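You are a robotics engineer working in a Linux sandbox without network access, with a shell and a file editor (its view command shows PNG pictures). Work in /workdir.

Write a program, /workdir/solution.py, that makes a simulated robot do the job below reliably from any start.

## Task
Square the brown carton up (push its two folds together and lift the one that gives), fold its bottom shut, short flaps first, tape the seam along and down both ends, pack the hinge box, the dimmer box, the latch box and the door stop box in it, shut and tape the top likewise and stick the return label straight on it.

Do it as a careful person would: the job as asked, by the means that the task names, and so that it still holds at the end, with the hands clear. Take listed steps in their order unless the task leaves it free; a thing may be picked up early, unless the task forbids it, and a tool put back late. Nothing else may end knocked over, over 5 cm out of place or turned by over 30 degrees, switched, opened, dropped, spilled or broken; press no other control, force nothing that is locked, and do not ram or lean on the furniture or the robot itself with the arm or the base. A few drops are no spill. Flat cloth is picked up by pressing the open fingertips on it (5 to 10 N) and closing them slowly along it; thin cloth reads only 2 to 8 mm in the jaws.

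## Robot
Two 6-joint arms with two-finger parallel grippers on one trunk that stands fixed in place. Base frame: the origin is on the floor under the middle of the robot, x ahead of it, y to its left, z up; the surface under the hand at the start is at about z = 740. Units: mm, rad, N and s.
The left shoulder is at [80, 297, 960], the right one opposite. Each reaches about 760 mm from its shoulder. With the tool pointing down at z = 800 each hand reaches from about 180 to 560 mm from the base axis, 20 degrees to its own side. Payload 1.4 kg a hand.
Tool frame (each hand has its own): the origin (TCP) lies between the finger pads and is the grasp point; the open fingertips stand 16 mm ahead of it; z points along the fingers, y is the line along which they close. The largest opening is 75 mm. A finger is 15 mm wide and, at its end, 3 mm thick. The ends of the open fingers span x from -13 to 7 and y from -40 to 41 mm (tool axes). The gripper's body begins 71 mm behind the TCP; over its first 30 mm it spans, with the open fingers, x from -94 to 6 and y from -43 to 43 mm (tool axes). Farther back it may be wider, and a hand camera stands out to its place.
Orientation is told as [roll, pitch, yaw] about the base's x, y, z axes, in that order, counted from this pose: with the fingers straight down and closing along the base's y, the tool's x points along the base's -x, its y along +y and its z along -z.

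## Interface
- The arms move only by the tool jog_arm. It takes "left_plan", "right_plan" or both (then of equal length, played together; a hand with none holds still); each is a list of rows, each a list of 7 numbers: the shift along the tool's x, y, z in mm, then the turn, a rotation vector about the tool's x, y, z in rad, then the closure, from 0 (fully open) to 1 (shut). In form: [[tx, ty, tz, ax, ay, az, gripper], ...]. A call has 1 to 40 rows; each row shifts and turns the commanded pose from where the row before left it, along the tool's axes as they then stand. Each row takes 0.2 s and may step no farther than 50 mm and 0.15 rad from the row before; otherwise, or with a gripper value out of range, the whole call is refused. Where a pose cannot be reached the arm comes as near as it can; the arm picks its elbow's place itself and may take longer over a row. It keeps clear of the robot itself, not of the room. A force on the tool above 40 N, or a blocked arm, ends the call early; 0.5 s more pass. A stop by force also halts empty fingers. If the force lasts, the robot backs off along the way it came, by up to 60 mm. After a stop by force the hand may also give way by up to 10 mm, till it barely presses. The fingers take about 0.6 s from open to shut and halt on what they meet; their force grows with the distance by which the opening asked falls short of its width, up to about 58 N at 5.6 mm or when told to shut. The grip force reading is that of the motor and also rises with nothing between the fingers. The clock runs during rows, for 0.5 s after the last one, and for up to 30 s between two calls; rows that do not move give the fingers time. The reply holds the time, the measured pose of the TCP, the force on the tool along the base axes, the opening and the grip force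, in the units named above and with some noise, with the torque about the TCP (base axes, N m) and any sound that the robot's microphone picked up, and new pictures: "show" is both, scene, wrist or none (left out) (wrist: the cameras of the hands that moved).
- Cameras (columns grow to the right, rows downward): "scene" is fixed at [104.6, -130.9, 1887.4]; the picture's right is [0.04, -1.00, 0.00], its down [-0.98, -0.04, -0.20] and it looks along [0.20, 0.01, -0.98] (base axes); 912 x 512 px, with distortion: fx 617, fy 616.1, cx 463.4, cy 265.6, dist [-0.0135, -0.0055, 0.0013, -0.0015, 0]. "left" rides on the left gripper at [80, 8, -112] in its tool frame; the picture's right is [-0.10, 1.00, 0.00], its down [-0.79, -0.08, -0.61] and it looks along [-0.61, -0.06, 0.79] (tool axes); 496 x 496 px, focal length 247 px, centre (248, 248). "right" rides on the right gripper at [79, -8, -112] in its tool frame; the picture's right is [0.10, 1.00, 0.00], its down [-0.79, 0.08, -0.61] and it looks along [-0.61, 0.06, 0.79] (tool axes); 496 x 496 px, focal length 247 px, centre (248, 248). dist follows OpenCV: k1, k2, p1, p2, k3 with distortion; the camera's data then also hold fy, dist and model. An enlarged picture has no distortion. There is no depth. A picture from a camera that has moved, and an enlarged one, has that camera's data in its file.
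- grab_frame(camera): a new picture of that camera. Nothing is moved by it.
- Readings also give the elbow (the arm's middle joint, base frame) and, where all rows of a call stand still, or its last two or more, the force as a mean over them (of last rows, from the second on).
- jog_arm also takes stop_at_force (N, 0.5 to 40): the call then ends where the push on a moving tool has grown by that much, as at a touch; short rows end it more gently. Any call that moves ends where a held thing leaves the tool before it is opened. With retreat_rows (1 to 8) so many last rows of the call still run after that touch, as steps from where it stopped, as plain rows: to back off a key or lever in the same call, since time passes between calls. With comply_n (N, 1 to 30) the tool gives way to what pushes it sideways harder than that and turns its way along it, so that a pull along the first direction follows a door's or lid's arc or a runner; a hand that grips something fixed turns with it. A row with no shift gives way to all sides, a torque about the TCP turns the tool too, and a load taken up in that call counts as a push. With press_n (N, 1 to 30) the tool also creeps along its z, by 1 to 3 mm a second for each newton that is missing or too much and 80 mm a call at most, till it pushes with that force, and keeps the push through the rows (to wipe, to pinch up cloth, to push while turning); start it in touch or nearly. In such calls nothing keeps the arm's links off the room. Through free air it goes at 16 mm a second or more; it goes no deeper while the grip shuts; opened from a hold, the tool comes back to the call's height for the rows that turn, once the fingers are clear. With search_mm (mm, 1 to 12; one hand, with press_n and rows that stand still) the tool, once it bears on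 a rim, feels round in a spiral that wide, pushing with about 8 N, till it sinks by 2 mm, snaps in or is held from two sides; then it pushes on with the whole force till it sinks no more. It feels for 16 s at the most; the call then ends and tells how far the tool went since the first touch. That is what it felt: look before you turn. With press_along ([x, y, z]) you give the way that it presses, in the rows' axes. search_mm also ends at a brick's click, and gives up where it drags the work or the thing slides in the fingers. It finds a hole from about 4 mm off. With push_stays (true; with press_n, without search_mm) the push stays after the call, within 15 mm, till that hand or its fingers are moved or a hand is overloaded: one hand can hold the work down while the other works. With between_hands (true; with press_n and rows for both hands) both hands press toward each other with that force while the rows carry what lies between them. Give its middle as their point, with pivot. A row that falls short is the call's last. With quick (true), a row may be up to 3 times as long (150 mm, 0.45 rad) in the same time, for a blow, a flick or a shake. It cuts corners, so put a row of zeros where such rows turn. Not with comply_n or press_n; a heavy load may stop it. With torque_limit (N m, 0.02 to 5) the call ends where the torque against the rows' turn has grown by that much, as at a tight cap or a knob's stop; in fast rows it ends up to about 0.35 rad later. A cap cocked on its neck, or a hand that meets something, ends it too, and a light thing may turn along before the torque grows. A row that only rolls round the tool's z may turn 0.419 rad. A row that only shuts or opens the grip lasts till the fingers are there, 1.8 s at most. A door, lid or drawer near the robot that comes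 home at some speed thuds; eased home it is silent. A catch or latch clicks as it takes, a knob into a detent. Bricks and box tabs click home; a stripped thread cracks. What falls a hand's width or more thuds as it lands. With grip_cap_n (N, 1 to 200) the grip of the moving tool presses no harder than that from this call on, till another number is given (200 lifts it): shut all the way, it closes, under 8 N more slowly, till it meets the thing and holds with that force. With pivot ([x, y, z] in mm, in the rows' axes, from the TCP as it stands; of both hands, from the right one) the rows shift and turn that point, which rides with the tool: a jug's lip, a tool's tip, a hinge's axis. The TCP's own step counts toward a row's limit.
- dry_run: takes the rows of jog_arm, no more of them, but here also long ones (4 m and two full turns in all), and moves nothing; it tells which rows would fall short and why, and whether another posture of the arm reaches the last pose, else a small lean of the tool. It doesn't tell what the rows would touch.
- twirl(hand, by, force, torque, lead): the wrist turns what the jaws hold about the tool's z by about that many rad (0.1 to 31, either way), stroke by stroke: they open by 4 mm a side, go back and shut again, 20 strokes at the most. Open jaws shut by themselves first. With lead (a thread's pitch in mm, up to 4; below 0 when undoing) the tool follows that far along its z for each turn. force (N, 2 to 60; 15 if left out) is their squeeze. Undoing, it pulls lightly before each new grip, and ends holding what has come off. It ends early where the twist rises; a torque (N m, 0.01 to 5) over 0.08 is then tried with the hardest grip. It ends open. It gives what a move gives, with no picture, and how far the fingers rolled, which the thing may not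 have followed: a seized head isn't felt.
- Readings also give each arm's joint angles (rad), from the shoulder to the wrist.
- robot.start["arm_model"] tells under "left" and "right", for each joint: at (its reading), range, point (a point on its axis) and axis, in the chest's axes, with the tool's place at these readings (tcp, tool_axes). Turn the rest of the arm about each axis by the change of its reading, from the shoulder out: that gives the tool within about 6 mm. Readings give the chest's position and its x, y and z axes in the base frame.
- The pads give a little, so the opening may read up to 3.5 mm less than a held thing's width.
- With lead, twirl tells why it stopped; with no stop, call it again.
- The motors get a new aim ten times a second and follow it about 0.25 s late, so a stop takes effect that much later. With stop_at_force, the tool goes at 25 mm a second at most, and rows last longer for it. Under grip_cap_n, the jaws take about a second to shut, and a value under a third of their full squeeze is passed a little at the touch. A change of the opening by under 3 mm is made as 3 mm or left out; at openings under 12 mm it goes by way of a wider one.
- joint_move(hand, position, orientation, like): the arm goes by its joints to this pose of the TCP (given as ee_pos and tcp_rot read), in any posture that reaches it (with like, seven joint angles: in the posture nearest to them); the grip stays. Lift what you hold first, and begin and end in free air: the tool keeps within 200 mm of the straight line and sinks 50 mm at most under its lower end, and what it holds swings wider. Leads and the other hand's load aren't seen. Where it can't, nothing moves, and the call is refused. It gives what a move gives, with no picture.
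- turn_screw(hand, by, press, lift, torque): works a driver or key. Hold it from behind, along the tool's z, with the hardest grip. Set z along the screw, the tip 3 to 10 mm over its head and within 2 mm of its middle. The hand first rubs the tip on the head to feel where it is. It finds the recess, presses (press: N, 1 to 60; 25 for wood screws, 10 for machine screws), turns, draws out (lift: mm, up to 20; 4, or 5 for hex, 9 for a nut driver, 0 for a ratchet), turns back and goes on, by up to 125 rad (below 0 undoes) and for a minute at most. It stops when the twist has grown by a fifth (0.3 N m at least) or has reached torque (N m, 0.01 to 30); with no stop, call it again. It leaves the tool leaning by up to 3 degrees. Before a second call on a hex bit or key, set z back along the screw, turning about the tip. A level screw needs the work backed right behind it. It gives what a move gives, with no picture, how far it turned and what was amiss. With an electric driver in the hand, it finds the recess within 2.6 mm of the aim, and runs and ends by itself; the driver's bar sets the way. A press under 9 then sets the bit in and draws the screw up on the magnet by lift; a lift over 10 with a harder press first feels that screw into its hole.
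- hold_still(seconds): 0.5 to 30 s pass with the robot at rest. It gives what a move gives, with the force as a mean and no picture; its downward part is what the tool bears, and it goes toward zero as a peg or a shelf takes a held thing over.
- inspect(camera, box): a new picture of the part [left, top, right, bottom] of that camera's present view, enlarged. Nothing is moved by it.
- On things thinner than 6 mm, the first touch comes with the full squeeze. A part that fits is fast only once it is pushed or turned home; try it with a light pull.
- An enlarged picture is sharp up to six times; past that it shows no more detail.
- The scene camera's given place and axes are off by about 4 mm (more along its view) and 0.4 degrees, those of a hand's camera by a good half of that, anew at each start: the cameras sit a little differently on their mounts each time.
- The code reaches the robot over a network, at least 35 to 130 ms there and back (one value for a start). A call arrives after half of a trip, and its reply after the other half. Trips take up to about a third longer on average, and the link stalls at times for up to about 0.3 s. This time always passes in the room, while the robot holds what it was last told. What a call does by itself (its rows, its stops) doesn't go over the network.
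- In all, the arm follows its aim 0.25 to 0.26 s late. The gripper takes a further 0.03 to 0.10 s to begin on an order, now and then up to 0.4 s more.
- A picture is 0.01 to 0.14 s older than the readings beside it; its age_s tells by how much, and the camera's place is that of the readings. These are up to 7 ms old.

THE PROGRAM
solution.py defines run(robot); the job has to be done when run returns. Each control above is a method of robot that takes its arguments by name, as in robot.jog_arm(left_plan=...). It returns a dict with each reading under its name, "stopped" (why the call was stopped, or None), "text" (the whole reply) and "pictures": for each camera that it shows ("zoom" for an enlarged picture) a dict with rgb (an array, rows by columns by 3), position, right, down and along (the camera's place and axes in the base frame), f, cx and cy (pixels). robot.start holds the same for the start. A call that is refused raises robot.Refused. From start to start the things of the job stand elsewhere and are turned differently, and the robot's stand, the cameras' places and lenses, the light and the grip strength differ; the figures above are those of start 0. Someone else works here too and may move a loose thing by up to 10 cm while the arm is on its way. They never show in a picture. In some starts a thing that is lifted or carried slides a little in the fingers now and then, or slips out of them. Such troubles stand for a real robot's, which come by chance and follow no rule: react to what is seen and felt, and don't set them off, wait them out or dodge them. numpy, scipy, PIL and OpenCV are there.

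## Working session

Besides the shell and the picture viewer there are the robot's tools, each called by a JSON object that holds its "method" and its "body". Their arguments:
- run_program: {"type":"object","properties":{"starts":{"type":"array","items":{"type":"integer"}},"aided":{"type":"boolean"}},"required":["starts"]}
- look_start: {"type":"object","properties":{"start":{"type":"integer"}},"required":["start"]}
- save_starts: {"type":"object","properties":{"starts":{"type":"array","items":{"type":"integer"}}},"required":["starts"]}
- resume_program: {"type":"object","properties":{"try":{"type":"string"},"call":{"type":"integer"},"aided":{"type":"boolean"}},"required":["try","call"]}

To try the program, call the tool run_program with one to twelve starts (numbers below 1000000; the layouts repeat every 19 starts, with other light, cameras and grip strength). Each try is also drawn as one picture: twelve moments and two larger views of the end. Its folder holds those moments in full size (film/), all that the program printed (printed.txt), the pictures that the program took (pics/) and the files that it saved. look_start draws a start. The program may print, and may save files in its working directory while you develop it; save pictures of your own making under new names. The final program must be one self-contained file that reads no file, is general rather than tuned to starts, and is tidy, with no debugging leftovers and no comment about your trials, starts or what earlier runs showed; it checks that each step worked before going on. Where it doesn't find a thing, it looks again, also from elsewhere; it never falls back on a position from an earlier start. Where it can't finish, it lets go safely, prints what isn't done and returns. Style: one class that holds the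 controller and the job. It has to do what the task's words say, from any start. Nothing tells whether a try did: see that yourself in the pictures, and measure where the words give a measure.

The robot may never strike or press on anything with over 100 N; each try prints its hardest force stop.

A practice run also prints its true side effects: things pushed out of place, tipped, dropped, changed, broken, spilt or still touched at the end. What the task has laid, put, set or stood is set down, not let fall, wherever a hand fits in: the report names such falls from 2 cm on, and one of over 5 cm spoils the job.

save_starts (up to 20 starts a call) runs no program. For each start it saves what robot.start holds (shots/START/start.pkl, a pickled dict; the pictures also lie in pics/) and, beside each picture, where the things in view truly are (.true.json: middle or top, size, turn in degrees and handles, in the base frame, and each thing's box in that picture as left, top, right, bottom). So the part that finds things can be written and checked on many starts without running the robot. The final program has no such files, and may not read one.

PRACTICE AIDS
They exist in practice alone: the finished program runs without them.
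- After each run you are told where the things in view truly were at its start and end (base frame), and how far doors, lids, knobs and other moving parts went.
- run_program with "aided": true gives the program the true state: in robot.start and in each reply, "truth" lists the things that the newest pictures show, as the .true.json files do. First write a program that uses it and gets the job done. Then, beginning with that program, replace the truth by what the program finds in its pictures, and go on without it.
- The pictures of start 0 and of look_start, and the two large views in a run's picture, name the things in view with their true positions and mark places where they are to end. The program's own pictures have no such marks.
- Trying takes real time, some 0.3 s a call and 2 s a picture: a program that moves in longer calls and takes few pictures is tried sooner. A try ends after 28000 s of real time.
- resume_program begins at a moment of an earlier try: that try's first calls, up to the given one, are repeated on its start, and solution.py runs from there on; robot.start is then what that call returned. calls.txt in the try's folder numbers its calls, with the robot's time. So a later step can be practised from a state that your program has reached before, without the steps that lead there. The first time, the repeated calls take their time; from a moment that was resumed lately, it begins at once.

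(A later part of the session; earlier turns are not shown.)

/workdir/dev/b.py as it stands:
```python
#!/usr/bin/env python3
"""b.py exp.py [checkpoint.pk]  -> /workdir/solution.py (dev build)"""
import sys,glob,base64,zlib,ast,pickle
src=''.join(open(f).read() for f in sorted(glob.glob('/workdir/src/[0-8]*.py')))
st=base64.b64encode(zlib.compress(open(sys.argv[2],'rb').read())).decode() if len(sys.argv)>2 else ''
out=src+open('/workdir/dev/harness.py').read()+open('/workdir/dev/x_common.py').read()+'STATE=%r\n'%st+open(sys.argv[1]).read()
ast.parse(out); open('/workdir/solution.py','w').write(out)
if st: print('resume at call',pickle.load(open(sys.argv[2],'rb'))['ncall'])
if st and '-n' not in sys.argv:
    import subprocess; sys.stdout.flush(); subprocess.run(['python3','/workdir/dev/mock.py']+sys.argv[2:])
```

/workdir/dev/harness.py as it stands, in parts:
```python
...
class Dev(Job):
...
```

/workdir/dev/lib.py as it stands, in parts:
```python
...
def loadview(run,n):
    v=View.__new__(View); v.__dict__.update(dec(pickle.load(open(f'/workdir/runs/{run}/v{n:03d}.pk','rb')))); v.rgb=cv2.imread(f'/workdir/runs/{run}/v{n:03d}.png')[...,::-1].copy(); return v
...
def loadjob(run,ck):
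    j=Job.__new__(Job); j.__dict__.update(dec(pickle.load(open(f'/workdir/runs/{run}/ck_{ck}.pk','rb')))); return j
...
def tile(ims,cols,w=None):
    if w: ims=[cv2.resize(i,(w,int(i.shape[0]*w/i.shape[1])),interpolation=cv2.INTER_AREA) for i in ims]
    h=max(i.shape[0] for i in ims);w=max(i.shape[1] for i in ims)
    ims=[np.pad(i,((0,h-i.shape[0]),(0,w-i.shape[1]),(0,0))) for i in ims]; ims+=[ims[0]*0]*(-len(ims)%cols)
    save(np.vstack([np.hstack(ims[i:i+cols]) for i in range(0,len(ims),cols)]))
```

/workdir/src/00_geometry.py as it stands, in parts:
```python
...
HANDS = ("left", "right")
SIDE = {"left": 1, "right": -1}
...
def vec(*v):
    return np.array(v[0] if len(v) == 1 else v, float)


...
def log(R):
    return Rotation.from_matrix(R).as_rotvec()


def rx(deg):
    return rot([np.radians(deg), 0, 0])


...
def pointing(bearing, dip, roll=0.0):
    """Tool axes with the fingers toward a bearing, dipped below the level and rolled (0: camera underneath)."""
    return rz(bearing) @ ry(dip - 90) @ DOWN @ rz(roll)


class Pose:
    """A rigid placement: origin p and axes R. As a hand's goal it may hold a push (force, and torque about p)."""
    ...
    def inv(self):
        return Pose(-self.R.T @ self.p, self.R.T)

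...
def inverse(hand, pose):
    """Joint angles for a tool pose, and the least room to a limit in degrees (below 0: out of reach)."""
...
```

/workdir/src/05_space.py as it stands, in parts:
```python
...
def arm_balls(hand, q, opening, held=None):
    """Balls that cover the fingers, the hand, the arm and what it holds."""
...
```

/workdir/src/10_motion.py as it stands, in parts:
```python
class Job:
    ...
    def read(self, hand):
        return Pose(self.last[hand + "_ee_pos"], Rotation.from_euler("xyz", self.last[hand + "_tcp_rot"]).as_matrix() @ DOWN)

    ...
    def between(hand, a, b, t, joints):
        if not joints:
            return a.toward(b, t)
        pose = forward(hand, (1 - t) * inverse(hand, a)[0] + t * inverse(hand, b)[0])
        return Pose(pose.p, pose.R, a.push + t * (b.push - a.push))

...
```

{"method": "resume_program", "body": {"try": "037_start8", "call": 145, "aided": true}}

```text
start 8: the program ran to its end; ended at 206 s after 50 calls; force stops 0; side effects: returns back bottom is still touched; returns front bottom is still touched; picture: runs/038_start8/film.png
truly, at the start (base frame, mm): brown carton middle [353.0, 120.0, 742.0], turned -89.0 degrees; hinge box middle [352.0, 436.0, 754.0], turned -103.0 degrees; brown carton inside top [308.0, 119.0, 828.0], turned -89.0 degrees; dimmer box middle [543.0, 418.0, 759.0], turned -9.0 degrees; latch box middle [405.0, 316.0, 756.0], turned 115.0 degrees; door stop box middle [550.0, 297.0, 757.0], turned -1.0 degrees; return label middle [464.0, -403.0, 815.0], turned -89.0 degrees; brown carton back bottom flap middle [262.0, -52.0, 752.0], turned to 0.0 degrees (shut 90.0, open 0.0); brown carton back wall middle [356.0, -50.0, 752.0], turned to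 178.0 degrees (shut 90.0, open 0.0); brown carton front bottom flap middle [259.0, 118.0, 742.0], turned to 0.0 degrees (shut 90.0, open 0.0); brown carton left bottom flap middle [262.0, 153.0, 749.0], turned to 0.0 degrees (shut 90.0, open 0.0); brown carton back top flap middle [450.0, -48.0, 752.0], turned to 0.0 degrees (shut 90.0, open 0.0); brown carton left wall middle [352.0, 155.0, 749.0], turned to 2.0 degrees (shut 90.0, open 0.0); brown carton front top flap middle [447.0, 122.0, 742.0], turned to 0.0 degrees (shut 90.0, open 0.0); brown carton left top flap middle [442.0, 157.0, 749.0], turned to 0.0 degrees (shut 90.0, open 0.0); red tape gun middle [379.0, -271.0, 769.0], turned 3.0 degrees
truly, at the end (base frame, mm): brown carton middle [386.0, -88.0, 879.0], turned -37.0 degrees; hinge box middle [352.0, 436.0, 754.0], turned -103.0 degrees; brown carton inside top [439.0, -17.0, 920.0], turned -37.0 degrees; dimmer box middle [543.0, 418.0, 759.0], turned -9.0 degrees; latch box middle [405.0, 316.0, 756.0], turned 115.0 degrees; door stop box middle [550.0, 297.0, 757.0], turned -1.0 degrees; return label middle [464.0, -403.0, 815.0], turned -89.0 degrees; brown carton front bottom flap middle [394.0, -76.0, 971.0], turned to 14.4 degrees (shut 90.0, open 0.0); brown carton back bottom flap middle [489.0, 46.0, 966.0], turned to 10.5 degrees (shut 90.0, open 0.0); brown carton left bottom flap middle [377.0, 31.0, 929.0], turned to 80.6 degrees (shut 90.0, open 0.0); brown carton back wall middle [492.0, 50.0, 872.0], turned to 90.4 degrees (shut 90.0, open 0.0); brown carton right bottom flap middle [503.0, -65.0, 931.0], turned to 78.4 degrees (shut 90.0, open 0.0); brown carton left wall middle [342.0, 55.0, 876.0], turned to 89.6 degrees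 (shut 90.0, open 0.0); brown carton right wall middle [536.0, -93.0, 876.0], turned to 89.6 degrees (shut 90.0, open 0.0); brown carton back top flap middle [482.0, 37.0, 781.0], turned to 17.0 degrees (shut 90.0, open 0.0); brown carton left top flap middle [341.0, 51.0, 786.0], turned to 2.2 degrees (shut 90.0, open 0.0)
truly, parts that move: brown carton back bottom flap turns from 90 (shut) to 0 (open) degrees: 0 at the start, -5.7 to 20.9 on the way, 10.5 at the end; brown carton back wall turns from 90 (shut) to 0 (open) degrees: 178 at the start, 88.6 to 178 on the way, 90.4 at the end; brown carton front bottom flap turns from 90 (shut) to 0 (open) degrees: 0 at the start, -1 to 14.9 on the way, 14.4 at the end; brown carton left bottom flap turns from 90 (shut) to 0 (open) degrees: 0 at the start, 0 to 106.3 on the way, 80.6 at the end; brown carton back top flap turns from 90 (shut) to 0 (open) degrees: 0 at the start, -1.8 to 17.5 on the way, 17 at the end; brown carton left wall turns from 90 (shut) to 0 (open) degrees: 2 at the start, 2 to 91.4 on the way, 89.6 at the end; brown carton front top flap turns from 90 (shut) to 0 (open) degrees: 0 at the start, -0.3 to 6.5 on the way, 6.5 at the end; brown carton left top flap turns from 90 (shut) to 0 (open) degrees: 0 at the start, 0 to 2.2 on the way, 2.2 at the end
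(-5,1,-6) P(-1,-2,-7) w72 |r e(6,-14,16) P(1,4,-12) w0   156 Bbf=4 fbf=14 lbf=103 lw=88 rbf=76 (335,-73,876) -55.0
far 31 |l e(-5,-3,-8) P(-1,-2,-7) w66 |r e(-3,-18,-4) P(1,4,-12) w0   158 Bbf=9 lbf=106 lw=88 rbf=114 (324,-82,876) -55.0
far 38 |l e(-2,-1,-5) P(-1,-2,-6) w59 |r e(-11,-10,-8) P(1,5,-11) w0   160 Bbf=12 lbf=102 lw=87 rbf=113 (317,-89,876) -53.0
far 45 |l e(1,0,0) P(-1,-1,-6) w50 |r e(-12,-9,-11) P(2,5,-10) w0   162 Bbf=17 ftf=5 lbf=102 lw=87 rbf=116 (314,-96,876) -51.0
far 47 |l e(1,-1,2) P(-2,-2,-6) w46 |r e(-12,-5,-10) P(2,6,-9) w0   164 Bbf=20 ftf=6 lbf=94 lw=87 rbf=112 (312,-98,876) -51.0
down 55 |l e(-18,-10,-12) P(-2,-2,-4) w46 |r e(-4,-1,-7) P(3,6,-8) w0   166 Bbf=7 lbf=90 lw=87 rbf=106 (314,-124,876) -43.0
down 62 |l e(-7,-3,-6) P(0,0,-3) w40 |r e(-2,1,-5) P(3,6,-7) w0   168 Bbf=5 lbf=78 lw=87 rbf=103 (315,-124,876) -42.0
down 70 |l e(0,1,-2) P(1,0,-2) w25 |r e(0,2,-1) P(3,6,-6) w0   170 Bbf=4 lbf=78 lw=87 rbf=99 (317,-122,876) -43.0
down 80 |l e(5,4,0) P(2,1,-2) w10 |r e(1,1,-2) P(3,5,-6) w0   172 Bbf=3 lbf=78 lw=91 rbf=98 (323,-112,876) -48.0
down 89 |l e(8,3,8) P(2,1,-2) w3 |r e(1,2,0) P(2,5,-5) w0   174 Bbf=2 lbf=78 lw=91 rbf=97 (315,-104,877) -53.0
CK far call 175 t=193
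# right folding a long flap [30, 45, 0] 7 (0.0s)
near 0 |l e(10,5,6) P(0,0,-16) w3 |r e(-3,-31,11) P(0,0,0) w0   178 Bbf=3 Btf=6 fbf=8 lbf=78 lw=89 rbf=76 (315,-93,876) -54.0
near 8 |l e(17,11,4) P(-1,-1,-16) w3 |r e(4,-26,11) P(4,6,-4) w0   180 Bbf=6 Btf=12 fbf=11 lbf=78 lw=89 rbf=76 (324,-89,878) -54.0
near 16 |l e(20,14,3) P(-3,-2,-16) w3 |r e(2,-28,11) P(5,8,-5) w0   182 Bbf=7 Btf=15 fbf=11 lbf=78 lw=89 rbf=76 (330,-86,877) -53.0
near 28 |l e(22,16,2) P(-5,-3,-16) w3 |r e(0,-33,15) P(5,8,-6) w0   184 Bbf=8 Btf=17 fbf=12 lbf=79 lw=89 rbf=77 (338,-85,876) -52.0
near 42 |l e(23,19,1) P(-6,-4,-16) w3 |r e(-1,-40,21) P(5,7,-7) w0   186 Bbf=9 Btf=17 fbf=12 lbf=79 lw=89 rbf=77 (347,-87,877) -49.0
near 55 |l e(24,22,1) P(-6,-4,-16) w3 |r e(0,-42,31) P(4,7,-8) w0   188 Bbf=9 Btf=17 fbf=12 lbf=79 ltf=2 lw=89 rbf=77 (354,-86,878) -47.0
near 70 |l e(26,26,1) P(-5,-4,-16) w4 |r e(10,-43,43) P(3,6,-9) w0   190 Bbf=10 Btf=17 fbf=13 lbf=79 ltf=2 lw=89 rbf=77 (369,-87,879) -42.0
near 82 |l e(26,28,1) P(-5,-5,-16) w4 |r e(13,-43,54) P(3,5,-9) w0   192 Bbf=10 Btf=17 fbf=13 lbf=80 ltf=2 lw=89 rbf=78 (376,-88,878) -40.0
near 89 |l e(28,30,1) P(-5,-5,-16) w5 |r e(23,-40,61) P(2,5,-9) w0   194 Bbf=10 Btf=17 fbf=14 lbf=80 ltf=2 lw=89 rbf=78 (386,-88,879) -37.0
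CK shut call 195 t=206
```

```bash
cd /workdir && head -7 runs/038_start8/printed.txt | cut -c1-200; python3 - <<'EOF'
exec(open('/workdir/dev/lib.py').read())
tile([cv2.resize(loadview('038_start8',n).rgb[40:360,380:800],None,fx=1.7,fy=1.7) for n in (152,156,164,166)],2)
EOF
```

```text
[418.5 -18.5 876. ] 34.9
# right keeping a short flap down [22] 6 (0.0s)
# left folding a long flap [22] 6 (0.0s)
far 10 |l e(1,3,9) P(0,0,-4) w74 |r e(-4,-24,18) P(0,0,-6) w0   152 Bbf=-5 lbf=83 lw=87 rbf=76 (343,-67,876) -55.0
far 17 |l e(0,3,-1) P(0,-1,-6) w75 |r e(6,-14,18) P(2,3,-11) w0   154 fbf=9 lbf=98 lw=88 rbf=76 (341,-68,876) -55.0
far 24 |l e(-5,1,-6) P(-1,-2,-7) w72 |r e(6,-14,16) P(1,4,-12) w0   156 Bbf=4 fbf=14 lbf=103 lw=88 rbf=76 (335,-73,876) -55.0
far 31 |l e(-5,-3,-8) P(-1,-2,-7) w66 |r e(-3,-18,-4) P(1,4,-12) w0   158 Bbf=9 lbf=106 lw=88 rbf=114 (324,-82,876) -55.0
```

View /tmp/m.png

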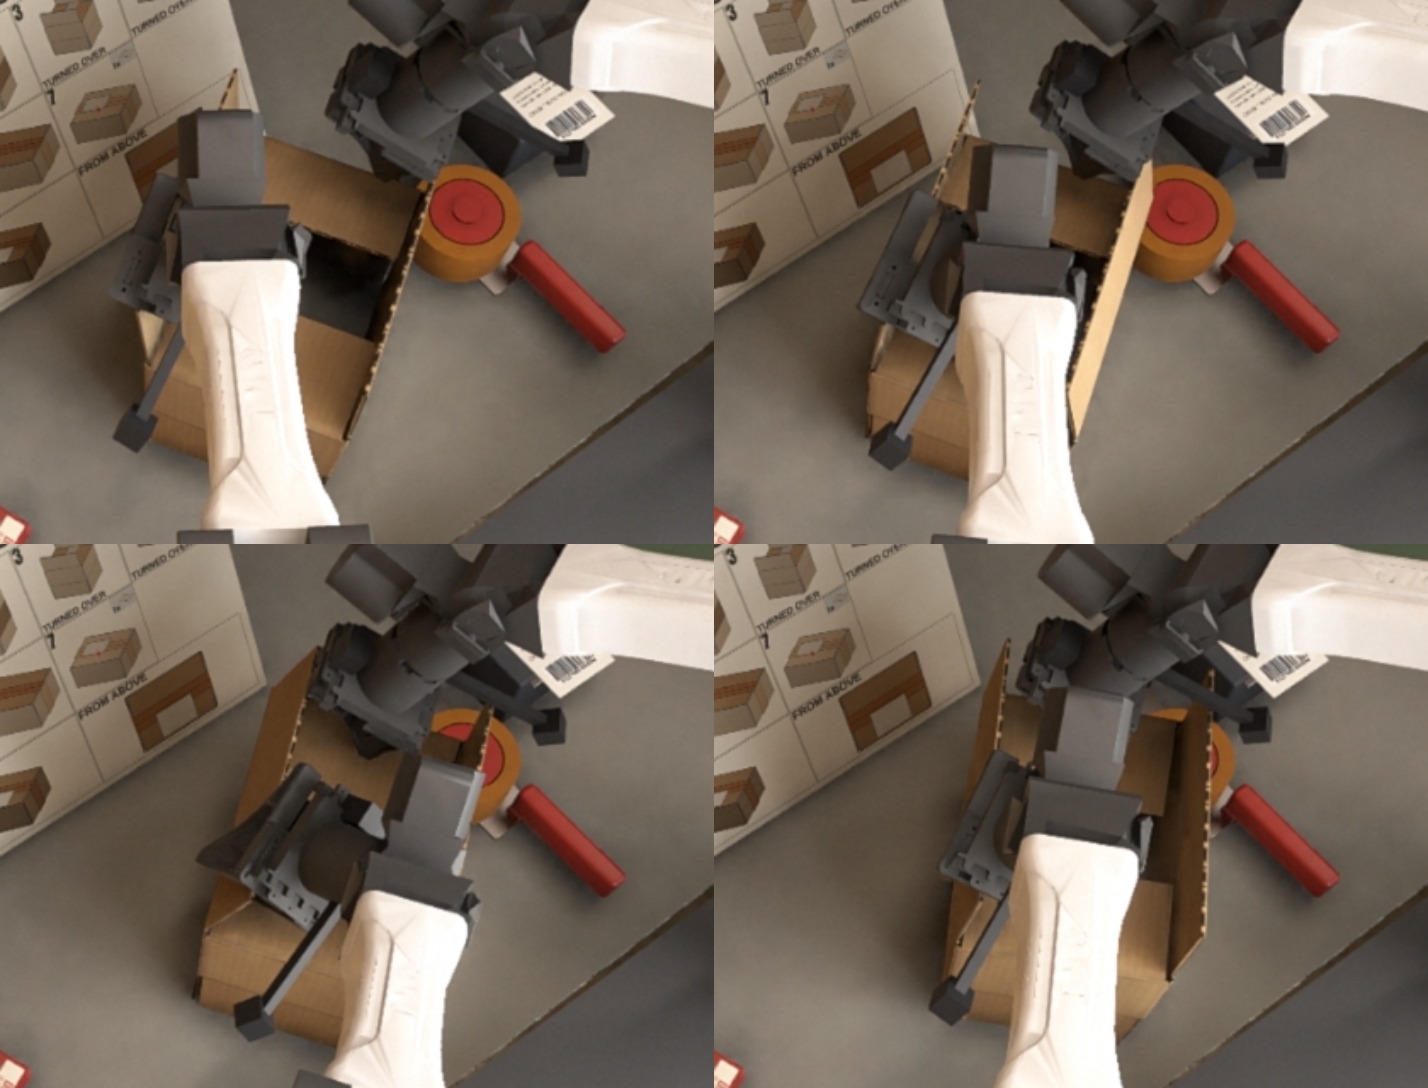

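```bash
cd /workdir && grep -E "^#(149|150|151|161|173) " runs/038_start8/log.txt | cut -c1-900; python3 - <<'EOF'
import json,numpy as np
np.set_printoptions(precision=1,suppress=True,linewidth=200)
for l in open('/workdir/runs/038_start8/k.txt'):
    n,h,a,b,F,T=json.loads(l)
    if n<166: print(n,h[0],np.degrees(a),np.degrees(np.subtract(b,a)),np.array(F))
EOF
```

```text
#149 jog_arm {'left_plan': 9} | time: 174.1 left_ee_pos: [439.8, 93.2, 1043.4] left_tcp_rot: [-0.011, -0.391, -0.925] left_force: [-8.3, 4.7, -6.0] left_ft_torque: [-0.05, -0.08, -0.05] left_grip_width: 74.5 left_grasp_force: 0.1 left_joint angles: [0.473, 0.532, 0.0, 0.888, 1.37, 1.395, -0.422] left_elbow: [196.9, 230.0, 1188.2] right_ee_pos: [435.5, -138.2, 1048.9] right_tcp_rot: [-0.081, -0.366, 0.728] right_force: [-1.7, -0.3, -0.1] right_ft_torque: [0.0, 0.03, 0.04] right_grip_width: 0.0 right_grasp_force: 37.2 right_joint angles: [0.424, 0.4, 0.0, 1.066, 1.3, 1.541, -0.283] right_elbow: [172.0, -249.1, 1203.1] left joints allow a turn about the tool's z of: [1.571, -2.618] chest position: [0.1, 0.0, 960.1] chest axes: [[1.0, 0.0, 0.0], [0.0, 1.0, 0.0], [0.0, 0.0, 1.0]]
#150 jog_arm {'left_plan': 8, 'right_plan': 8} | time: 176.3 left_ee_pos: [426.2, 85.7, 952.7] left_tcp_rot: [0.189, -0.383, -0.993] left_force: [2.4, 0.0, 8.0] left_ft_torque: [-0.11, 0.14, -0.08] left_grip_width: 74.3 left_grasp_force: 0.1 left_joint angles: [0.578, 0.351, 0.0, 1.539, 0.827, 1.595, -0.384] left_elbow: [153.1, 240.1, 1208.1] right_ee_pos: [438.6, -136.1, 955.7] right_tcp_rot: [-0.087, -0.387, 0.722] right_force: [4.6, 0.6, 13.2] right_ft_torque: [0.16, 0.66, -0.02] right_grip_width: 0.0 right_grasp_force: 36.9 right_joint angles: [0.426, 0.337, 0.0, 1.534, 0.876, 1.543, -0.274] right_elbow: [158.1, -256.0, 1208.9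] left joints allow a turn about the tool's z of: [1.745, -2.443] right joints allow a turn about the tool's z of: [2.443, -1.745] chest position: [-0.2, 0.1, 960.1] chest axes: [[1.0, 0.0, 0.0003], [0.0, 1.0, -0.0001], [-0.0003, 0.0001, 1.0]]
#151 jog_arm {'left_plan': 1, 'right_plan': 1} | time: 177.1 left_ee_pos: [426.1, 85.7, 952.6] left_tcp_rot: [0.189, -0.383, -0.993] left_force: [0.8, 1.3, 6.8] left_mean force: [1.08, 1.14, 7.02] left_ft_torque: [-0.23, 0.12, -0.1] left_grip_width: 74.3 left_grasp_force: 0.0 left_joint angles: [0.578, 0.351, 0.0, 1.539, 0.827, 1.593, -0.384] left_elbow: [153.1, 240.1, 1208.1] right_ee_pos: [438.4, -135.9, 955.7] right_tcp_rot: [-0.085, -0.387, 0.724] right_force: [3.2, 0.4, 13.6] right_mean force: [2.89, 0.7, 13.56] right_ft_torque: [0.23, 0.55, 0.02] right_grip_width: 0.0 right_grasp_force: 37.1 right_joint angles: [0.428, 0.337, 0.0, 1.534, 0.876, 1.543, -0.274] right_elbow: [158.1, -256.0, 1208.9] left joints allow a turn about the tool's z of: [1.745, -2.443] right joints allow a turn about the tool's z of: [2.443, -1.745] chest position: [-0.1, 0.1, 960.1] chest axes: [[1.0, 0.0, 0
#161 jog_arm {'left_plan': 1, 'right_plan': 1} | time: 183.2 left_ee_pos: [399.7, 63.6, 951.4] left_tcp_rot: [0.817, -0.314, -1.187] left_force: [1.7, 1.5, 5.1] left_ft_torque: [-0.22, 0.25, 0.16] left_grip_width: 50.1 left_grasp_force: 2.4 left_joint angles: [0.897, 0.265, 0.0, 1.862, 0.45, 2.262, -0.361] left_elbow: [116.0, 229.9, 1215.1] right_ee_pos: [431.5, -121.4, 926.4] right_tcp_rot: [-0.028, -0.365, 0.728] right_force: [0.6, -0.6, 2.9] right_ft_torque: [-0.06, 0.06, -0.03] right_grip_width: 0.0 right_grasp_force: 36.9 right_joint angles: [0.447, 0.38, 0.0, 1.583, 0.817, 1.499, -0.264] right_elbow: [167.1, -249.0, 1205.0] left joints allow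 a turn about the tool's z of: [1.745, -2.443] right joints allow a turn about the tool's z of: [2.443, -1.745] chest position: [-0.0, 0.0, 960.1] chest axes: [[1.0, 0.0, 0.0001], [0.0, 1.0, -0.0001], [-0.0001, 0.0001, 1.0]]
#173 jog_arm {'left_plan': 1, 'right_plan': 1} | time: 190.5 left_ee_pos: [405.3, 66.4, 957.1] left_tcp_rot: [0.023, -0.396, -0.911] left_force: [-2.8, -0.9, 2.7] left_ft_torque: [0.25, 0.12, 0.19] left_grip_width: 2.8 left_grasp_force: 51.3 left_joint angles: [0.585, 0.363, 0.0, 1.491, 0.904, 1.468, -0.3] left_elbow: [155.1, 237.0, 1206.9] right_ee_pos: [443.6, -110.8, 936.5] right_tcp_rot: [-0.026, -0.433, 0.733] right_force: [1.0, 0.8, 1.2] right_ft_torque: [0.03, 0.04, -0.03] right_grip_width: 0.0 right_grasp_force: 36.4 right_joint angles: [0.449, 0.377, 0.0, 1.562, 0.778, 1.477, -0.26] right_elbow: [166.0, -248.9, 1204.9] left joints allow a turn about the tool's z of: [1.745, -2.443] right joints allow a turn about the tool's z of: [2.443, -1.745] chest position: [-0.0, 0.0, 960.1] chest axes: [[1.0, 0.0, 0.0001], [0.0, 1.0, 0.0], [-0.0001, 0.0, 1.0]]
148 r [ 27.6  26.5  57.2  74.3  90.1 -12.2] [-3.2 -3.5  3.8  0.3 -1.8 -4. ] [-0.4 -1.2 -0.4]
149 l [ 27.2  31.5  49.   80.1  80.8 -24.2] [-0.2 -1.   1.9 -1.6 -0.9 -0. ] [-8.3  4.7 -6. ]
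150 l [ 33.5  22.1  89.8  47.4  91.8 -22. ] [-0.4 -2.  -1.7 -0.  -0.4 -0. ] [2.4 0.  8. ]
150 r [ 27.6  25.2  87.3  50.3  90.2 -12.2] [-3.1 -6.   0.6 -0.1 -1.7 -3.4] [ 4.6  0.6 13.2]
151 l [ 33.5  22.1  89.8  47.4  91.8 -22. ] [-0.4 -2.  -1.6 -0.  -0.4 -0. ] [0.8 1.3 6.8]
151 r [ 27.6  25.2  87.3  50.3  90.2 -12.2] [-3.1 -6.   0.6 -0.1 -1.9 -3.6] [ 3.2  0.4 13.6]
153 l [ 37.3  20.2  94.1  44.   97.5 -21.2] [-0.8 -1.8 -1.1 -1.4  1.  -0.2] [-1.6  6.2  3.4]
153 r [ 28.2  26.6  87.8  47.8  88.3 -11.8] [-3.7 -7.1  0.5 -1.  -1.3 -3.7] [-0.6 -1.2 13.9]
155 l [ 41.2  18.6  97.9  40.8 103.1 -20.6] [-1.3 -1.5 -1.4 -1.   1.4  0.2] [1.8 2.3 4.5]
155 r [ 28.3  26.9  88.   48.   87.9 -11.7] [-3.7 -7.4  0.9 -1.9 -0.9 -3.8] [-0.3 -3.2 14.2]
157 l [ 45.   17.3 101.5  36.4 110.3 -20.4] [-0.9 -1.5 -1.  -1.6  2.   0.1] [1.5 3.6 2.6]
157 r [ 28.4  26.9  88.1  48.3  87.8 -11.7] [-3.8 -5.5  1.8 -1.3 -0.8 -3.7] [ 3.9 -0.5  9.2]
159 l [ 48.6  16.6 105.   31.7 118.4 -20.7] [-0.9 -1.3 -1.3 -1.2  2.3  0.7] [2.8 0.6 4.7]
159 r [ 28.6  26.7  87.8  47.5  86.8 -11.4] [-3.1 -5.   2.5 -0.2 -0.8 -3.7] [-0.2 -1.1  4.3]
161 l [ 52.3  16.8 108.2  26.9 126.3 -21.3] [-0.9 -1.5 -1.4 -1.2  3.3  0.7] [1.7 1.5 5.1]
161 r [ 28.7  26.4  87.5  46.2  86.6 -11.4] [-3.1 -4.6  3.2  0.7 -0.7 -3.7] [ 0.6 -0.6  2.9]
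163 l [ 54.1  17.3 109.2  26.1 128.1 -20.6] [-1.1 -2.  -1.6 -1.7  3.9  0.5] [2.  2.9 6.6]
163 r [ 28.8  26.1  87.1  44.8  86.2 -11.4] [-3.1 -4.1  3.3  2.  -1.3 -3.7] [-1.8 -1.5  2.2]
165 l [ 45.2  16.2  93.4  48.  101.  -14.9] [ 0.2 -0.6  0.  -0.7  0.1  0.5] [-4.6  6.7 -3. ]
165 r [ 28.8  25.7  86.7  43.6  86.3 -11.4] [-3.1 -3.6  3.3  1.5 -1.4 -3.6] [ 0.4 -0.4  1.3]
```

```bash
cd /workdir && sed -n '144,152p' runs/038_start8/calls.txt | cut -c1-400; grep -E "^#(146|147|148) " runs/038_start8/log.txt | cut -c1-1000; python3 - <<'EOF'
import json,numpy as np
np.set_printoptions(precision=1,suppress=True,linewidth=200)
for l in open('/workdir/runs/037_start8/k.txt'):
    n,h,a,b,F,T=json.loads(l)
    if n<154 and h=='right': print(n,h[0],np.degrees(a),np.degrees(np.subtract(b,a)),np.array(F))
EOF
cat > /tmp/a.py <<'EOF'
exec(open('/workdir/dev/lib.py').read())
j=loadjob('037_start8','shifted'); print(np.degrees(j.offset['right']), np.degrees(j.offset['left']))
for h in HANDS: print(np.degrees(inverse(h,j.sent[h])[0]),np.degrees(inverse(h,j.read(h))[0]))
EOF
python3 /tmp/a.py
```

```text
144 169.1 s jog_arm
145 169.1 s grab_frame
146 169.2 s grab_frame
147 169.3 s grab_frame
148 171.7 s jog_arm
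149 174.1 s jog_arm
150 176.3 s jog_arm
151 177.1 s jog_arm
152 177.1 s grab_frame
#146 grab_frame {'camera': 'scene'} | taken
#147 grab_frame {'camera': 'scene'} | taken
#148 jog_arm {'right_plan': 10} | time: 171.7 left_ee_pos: [346.8, -69.4, 1061.3] left_tcp_rot: [-0.014, -0.543, -0.92] left_force: [-2.0, 2.9, -2.7] left_ft_torque: [-0.03, -0.01, -0.02] left_grip_width: 39.6 left_grasp_force: 0.1 left_joint angles: [0.904, 0.513, 0.0, 0.89, 1.196, 1.55, -0.014] left_elbow: [153.0, 182.0, 1189.8] right_ee_pos: [435.6, -138.3, 1048.9] right_tcp_rot: [-0.081, -0.366, 0.728] right_force: [-0.4, -1.2, -0.4] right_ft_torque: [-0.03, 0.01, 0.02] right_grip_width: 0.0 right_grasp_force: 36.8 right_joint angles: [0.424, 0.4, 0.0, 1.066, 1.3, 1.541, -0.283] right_elbow: [172.0, -249.1, 1203.1] right hand out of reach, approached as far as the arm can: row 9 (row 9: the arm would meet the other arm; short by 26.0 mm and 0.017 rad) right joints allow a turn about the tool's z of: [2.443, 0.0] chest position: [0.1, 0.0, 960.1] chest axes: [[1.0, 0.0001, 0.0], [-0.0001, 1.0, 0.0], [0.0, 0.0, 1.0]]
138 r [-18.7 -15.2 101.4  79.8  66.4 -65.9] [ 0.4 -0.2 -0.4 -0.   0.4  0.3] [ 0.7 -0.7  0.4]
150 r [ 24.5 -11.8 115.2  40.8  73.6 -29.6] [-0.4 -0.4  0.2  0.4  0.  -0.6] [3.6 2.2 3.5]
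151 r [ 25.5  -6.4 110.8  39.6  74.2 -28.7] [-0.2 -0.4  0.6  0.3 -0.1 -0.5] [-0.8 -1.8 -1.3]
153 r [ 25.8  -4.8 109.1  36.7  74.1 -28.6] [-0.1 -0.4  0.5  2.7  0.1 -0.3] [-5.4 -3.8 -2. ]
[-1.2  0.2  0.6 -0.5 -3.3  4.3] [-0.3  0.1  0.6 -0.9 -0.9 -2.1]
[52.  30.  51.5 68.7 89.3 -0.7] [51.8 29.6 50.8 68.6 88.7 -0.8]
[-18.7 -15.2 101.4  79.8  66.4 -65.9] [-18.3 -15.4 101.   79.8  66.8 -65.5]
```

```bash
cd /workdir && grep -h -o "hand out of reach[^)]*)" runs/*/log.txt | sort | uniq -c | sort -rn | head; grep -h -o "stopped in row.*" runs/*/log.txt | cut -c1-200 | head -5; cat > /tmp/a.py <<'EOF'
exec(open('/workdir/dev/lib.py').read())
L=arm_balls('left',vec(0.904,0.513,0.89,1.196,1.55,-0.014),40); R=arm_balls('right',vec(0.424,0.4,1.066,1.3,1.541,-0.283),0)
D=cdist(L[:,:3],R[:,:3])-L[:,3:]-R[:,3]; i,j=np.unravel_index(D.argmin(),D.shape); print(D.min(),i,j,L[i],R[j],len(L))
EOF
python3 /tmp/a.py
cat > dev/e12.py <<'EOF'
def run(robot):
    s=Dev(robot); rnd=np.random.default_rng(1); out=[]
    for k in range(260):
        rows={}; G={}
        for h in HANDS:
            while True:
                g=Pose((rnd.uniform(330,520),SIDE[h]*rnd.uniform(-30,110),rnd.uniform(850,1000)),rx(rnd.uniform(-35,35))@pointing(rnd.uniform(-100,100),rnd.uniform(35,90),rnd.uniform(-70,70)))
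                if inverse(h,g)[1]>8: break
            G[h]=g
        W={}
        for h in HANDS:
            home=Pose((330,SIDE[h]*300,1000),pointing(0,60))
            W[h]=[home]+[s.between(h,home,G[h],t,True) for t in np.linspace(0,1,40)[1:]]
            prev=s.sent[h]; rows[h+'_plan']=[]
            for p in W[h]:
                d=prev.inv()@p; prev=p; rows[h+'_plan'].append([float(v) for v in np.r_[d.p,log(d.R),s.grip[h]]])
        try: r=robot.dry_run(**rows)
        except robot.Refused as e: print(e); break
        out.append(({h:[inverse(h,p)[0] for p in W[h]] for h in HANDS},r['text']))
        if k<2: print(r['text'][:500])
    pickle.dump(out,open('dry.pk','wb'))
EOF
python3 dev/b.py dev/e12.py runs/037_start8/ck_shifted.pk -n
```

```text
      1 hand out of reach, approached as far as the arm can: row 9 (row 9: the arm would meet the other arm; short by 26.0 mm and 0.017 rad)
      1 hand out of reach, approached as far as the arm can: row 2 (row 2: the arm would meet the robot's body; short by 5.0 mm and 0.035 rad)
stopped in row 3 (left hand): the force on the tool pa
stopped in row 33 (left 
stopped in row 5 (left hand): the held thing left the tool; the commanded pose is now the measured one
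stopped in row 4 (left hand): the held thing left the tool; the commanded pose is now the me
stopped in row 5 (left hand): the held thing left the tool; the commanded pose is now the measured one
5.401588728016996 17 49 [ 399.5  -86.  1149.2   11. ] [ 430.6  -97.4 1136.9   19. ] 72
resume at call 145
```

{"method": "resume_program", "body": {"try": "037_start8", "call": 145}}

```text
start 8: the program ran to its end; ended at 188 s after 260 calls; force stops 0; side effects: none; picture: runs/039_start8/film.png
truly, at the start (base frame, mm): brown carton middle [353.0, 120.0, 742.0], turned -89.0 degrees; hinge box middle [352.0, 436.0, 754.0], turned -103.0 degrees; brown carton inside top [308.0, 119.0, 828.0], turned -89.0 degrees; dimmer box middle [543.0, 418.0, 759.0], turned -9.0 degrees; latch box middle [405.0, 316.0, 756.0], turned 115.0 degrees; door stop box middle [550.0, 297.0, 757.0], turned -1.0 degrees; return label middle [464.0, -403.0, 815.0], turned -89.0 degrees; brown carton back bottom flap middle [262.0, -52.0, 752.0], turned to 0.0 degrees (shut 90.0, open 0.0); brown carton back wall middle [356.0, -50.0, 752.0], turned to 178.0 degrees (shut 90.0, open 0.0); brown carton front bottom flap middle [259.0, 118.0, 742.0], turned to 0.0 degrees (shut 90.0, open 0.0); brown carton left bottom flap middle [262.0, 153.0, 749.0], turned to 0.0 degrees (shut 90.0, open 0.0); brown carton back top flap middle [450.0, -48.0, 752.0], turned to 0.0 degrees (shut 90.0, open 0.0); brown carton left wall middle [352.0, 155.0, 749.0], turned to 2.0 degrees (shut 90.0, open 0.0); brown carton front top flap middle [447.0, 122.0, 742.0], turned to 0.0 degrees (shut 90.0, open 0.0); brown carton left top flap middle [442.0, 157.0, 749.0], turned to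 0.0 degrees (shut 90.0, open 0.0); red tape gun middle [379.0, -271.0, 769.0], turned 3.0 degrees
truly, at the end (base frame, mm): brown carton middle [345.0, -65.0, 876.0], turned -55.0 degrees; hinge box middle [352.0, 436.0, 754.0], turned -103.0 degrees; brown carton inside top [416.0, -16.0, 921.0], turned -55.0 degrees; dimmer box middle [543.0, 418.0, 759.0], turned -9.0 degrees; latch box middle [405.0, 316.0, 756.0], turned 115.0 degrees; door stop box middle [550.0, 297.0, 757.0], turned -1.0 degrees; return label middle [464.0, -403.0, 815.0], turned -89.0 degrees; brown carton front bottom flap middle [345.0, -66.0, 970.0], turned to -0.6 degrees (shut 90.0, open 0.0); brown carton right bottom flap middle [465.0, -83.0, 933.0], turned to 76.8 degrees (shut 90.0, open 0.0); brown carton left bottom flap middle [371.0, 46.0, 932.0], turned to 78.4 degrees (shut 90.0, open 0.0); brown carton back bottom flap middle [495.0, 31.0, 970.0], turned to -5.6 degrees (shut 90.0, open 0.0); brown carton right wall middle [488.0, -118.0, 876.0], turned to 87.6 degrees (shut 90.0, open 0.0); brown carton left wall middle [349.0, 81.0, 876.0], turned to 87.6 degrees (shut 90.0, open 0.0); brown carton back wall middle [491.0, 28.0, 876.0], turned to 92.4 degrees (shut 90.0, open 0.0); brown carton front top flap middle [345.0, -66.0, 783.0], turned to -0.2 degrees (shut 90.0, open 0.0); brown carton right top flap middle [488.0, -118.0, 787.0], turned to 0.0 degrees (shut 90.0, open 0.0)
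truly, parts that move: brown carton back bottom flap turns from 90 (shut) to 0 (open) degrees: 0 at the start, -5.6 to 0 on the way, -5.6 at the end; brown carton back wall turns from 90 (shut) to 0 (open) degrees: 178 at the start, 92.4 to 178 on the way, 92.4 at the end; brown carton front bottom flap turns from 90 (shut) to 0 (open) degrees: 0 at the start, -0.6 to 0 on the way, -0.6 at the end; brown carton left bottom flap turns from 90 (shut) to 0 (open) degrees: 0 at the start, 0 to 78.4 on the way, 78.4 at the end; brown carton back top flap turns from 90 (shut) to 0 (open) degrees: 0 at the start, 0 to 0 on the way, 0 at the end; brown carton left wall turns from 90 (shut) to 0 (open) degrees: 2 at the start, 2 to 87.6 on the way, 87.6 at the end; brown carton front top flap turns from 90 (shut) to 0 (open) degrees: 0 at the start, -0.2 to 0 on the way, -0.2 at the end; brown carton left top flap turns from 90 (shut) to 0 (open) degrees: 0 at the start, 0 to 0 on the way, 0 at the end
every row is in reach
every row is in reach
```

```bash
cd /workdir && cat > /tmp/a.py <<'EOF'
exec(open('/workdir/dev/lib.py').read())
out=pickle.load(open('runs/039_start8/dry.pk','rb')); ok=[];bad=[]
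for W,t in out:
    def dist(i):
        L=arm_balls('left',W['left'][i],40); R=arm_balls('right',W['right'][i],0)
        D=cdist(L[:,:3],R[:,:3])-L[:,3:]-R[:,3]; return (round(D.min()),)+tuple(int(v) for v in np.unravel_index(D.argmin(),D.shape))
    m=re.search(r'row (\d+): the arm would meet the other',t)
    if m: bad.append(dist(int(m[1])-1))
    elif 'every' in t: ok.append(min(dist(i) for i in range(20,40)))
    else: print(t[:200])
print(sorted(bad)[::-1][:60]); print(sorted(ok)[:20]); print(len(bad),len(ok)); print([t for W,t in out if 'every' not in t][:1])
EOF
python3 /tmp/a.py | cut -c1-1200 | tail -12
```

```text
[(24, 61, 51), (24, 61, 48), (20, 61, 49), (18, 61, 48), (16, 61, 63), (12, 60, 60), (9, 63, 61), (4, 42, 61), (3, 17, 61), (2, 61, 61), (2, 61, 51), (1, 37, 48), (0, 44, 61), (0, 42, 61), (-1, 61, 61), (-1, 37, 50), (-2, 61, 61), (-2, 61, 61), (-3, 43, 61), (-6, 37, 48), (-7, 61, 61), (-7, 42, 61), (-8, 61, 61), (-8, 41, 25), (-8, 40, 37), (-9, 60, 34), (-10, 44, 60), (-10, 17, 61), (-11, 40, 50), (-11, 3, 44), (-13, 37, 61), (-16, 61, 61), (-16, 43, 61), (-16, 33, 40), (-17, 61, 61), (-17, 42, 44), (-17, 33, 50), (-20, 61, 48), (-21, 61, 61), (-22, 61, 61), (-23, 61, 61), (-23, 60, 51), (-23, 44, 48), (-24, 60, 61), (-24, 40, 48), (-25, 60, 53), (-26, 40, 40), (-28, 53, 60), (-29, 53, 60), (-33, 60, 46), (-35, 41, 44), (-37, 48, 60)]
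[(-64, 61, 54), (-62, 63, 53), (-62, 63, 61), (-59, 61, 62), (-59, 61, 63), (-59, 62, 54), (-56, 41, 61), (-56, 61, 62), (-55, 61, 61), (-54, 63, 62), (-52, 62, 61), (-50, 44, 61), (-48, 40, 61), (-47, 61, 16), (-45, 41, 62), (-44, 61, 53), (-41, 48, 52), (-38, 43, 61), (-36, 61, 54), (-35, 52, 59)]
52 208
['left hand would fall short: row 32, 33, 34 (row 32: the arm would meet the other arm; short by 8.0 mm and 0.017 rad; another posture of the arm reaches the last pose)\nright hand would fall short: row 33, 34 (row 33: the arm would meet the other arm; short by 9.0 mm and 0.017 rad; no clear posture reaches the last pose from here; it does with the tool turned by [0.14, -0.07, 0.209] rad about the base axes)']
```

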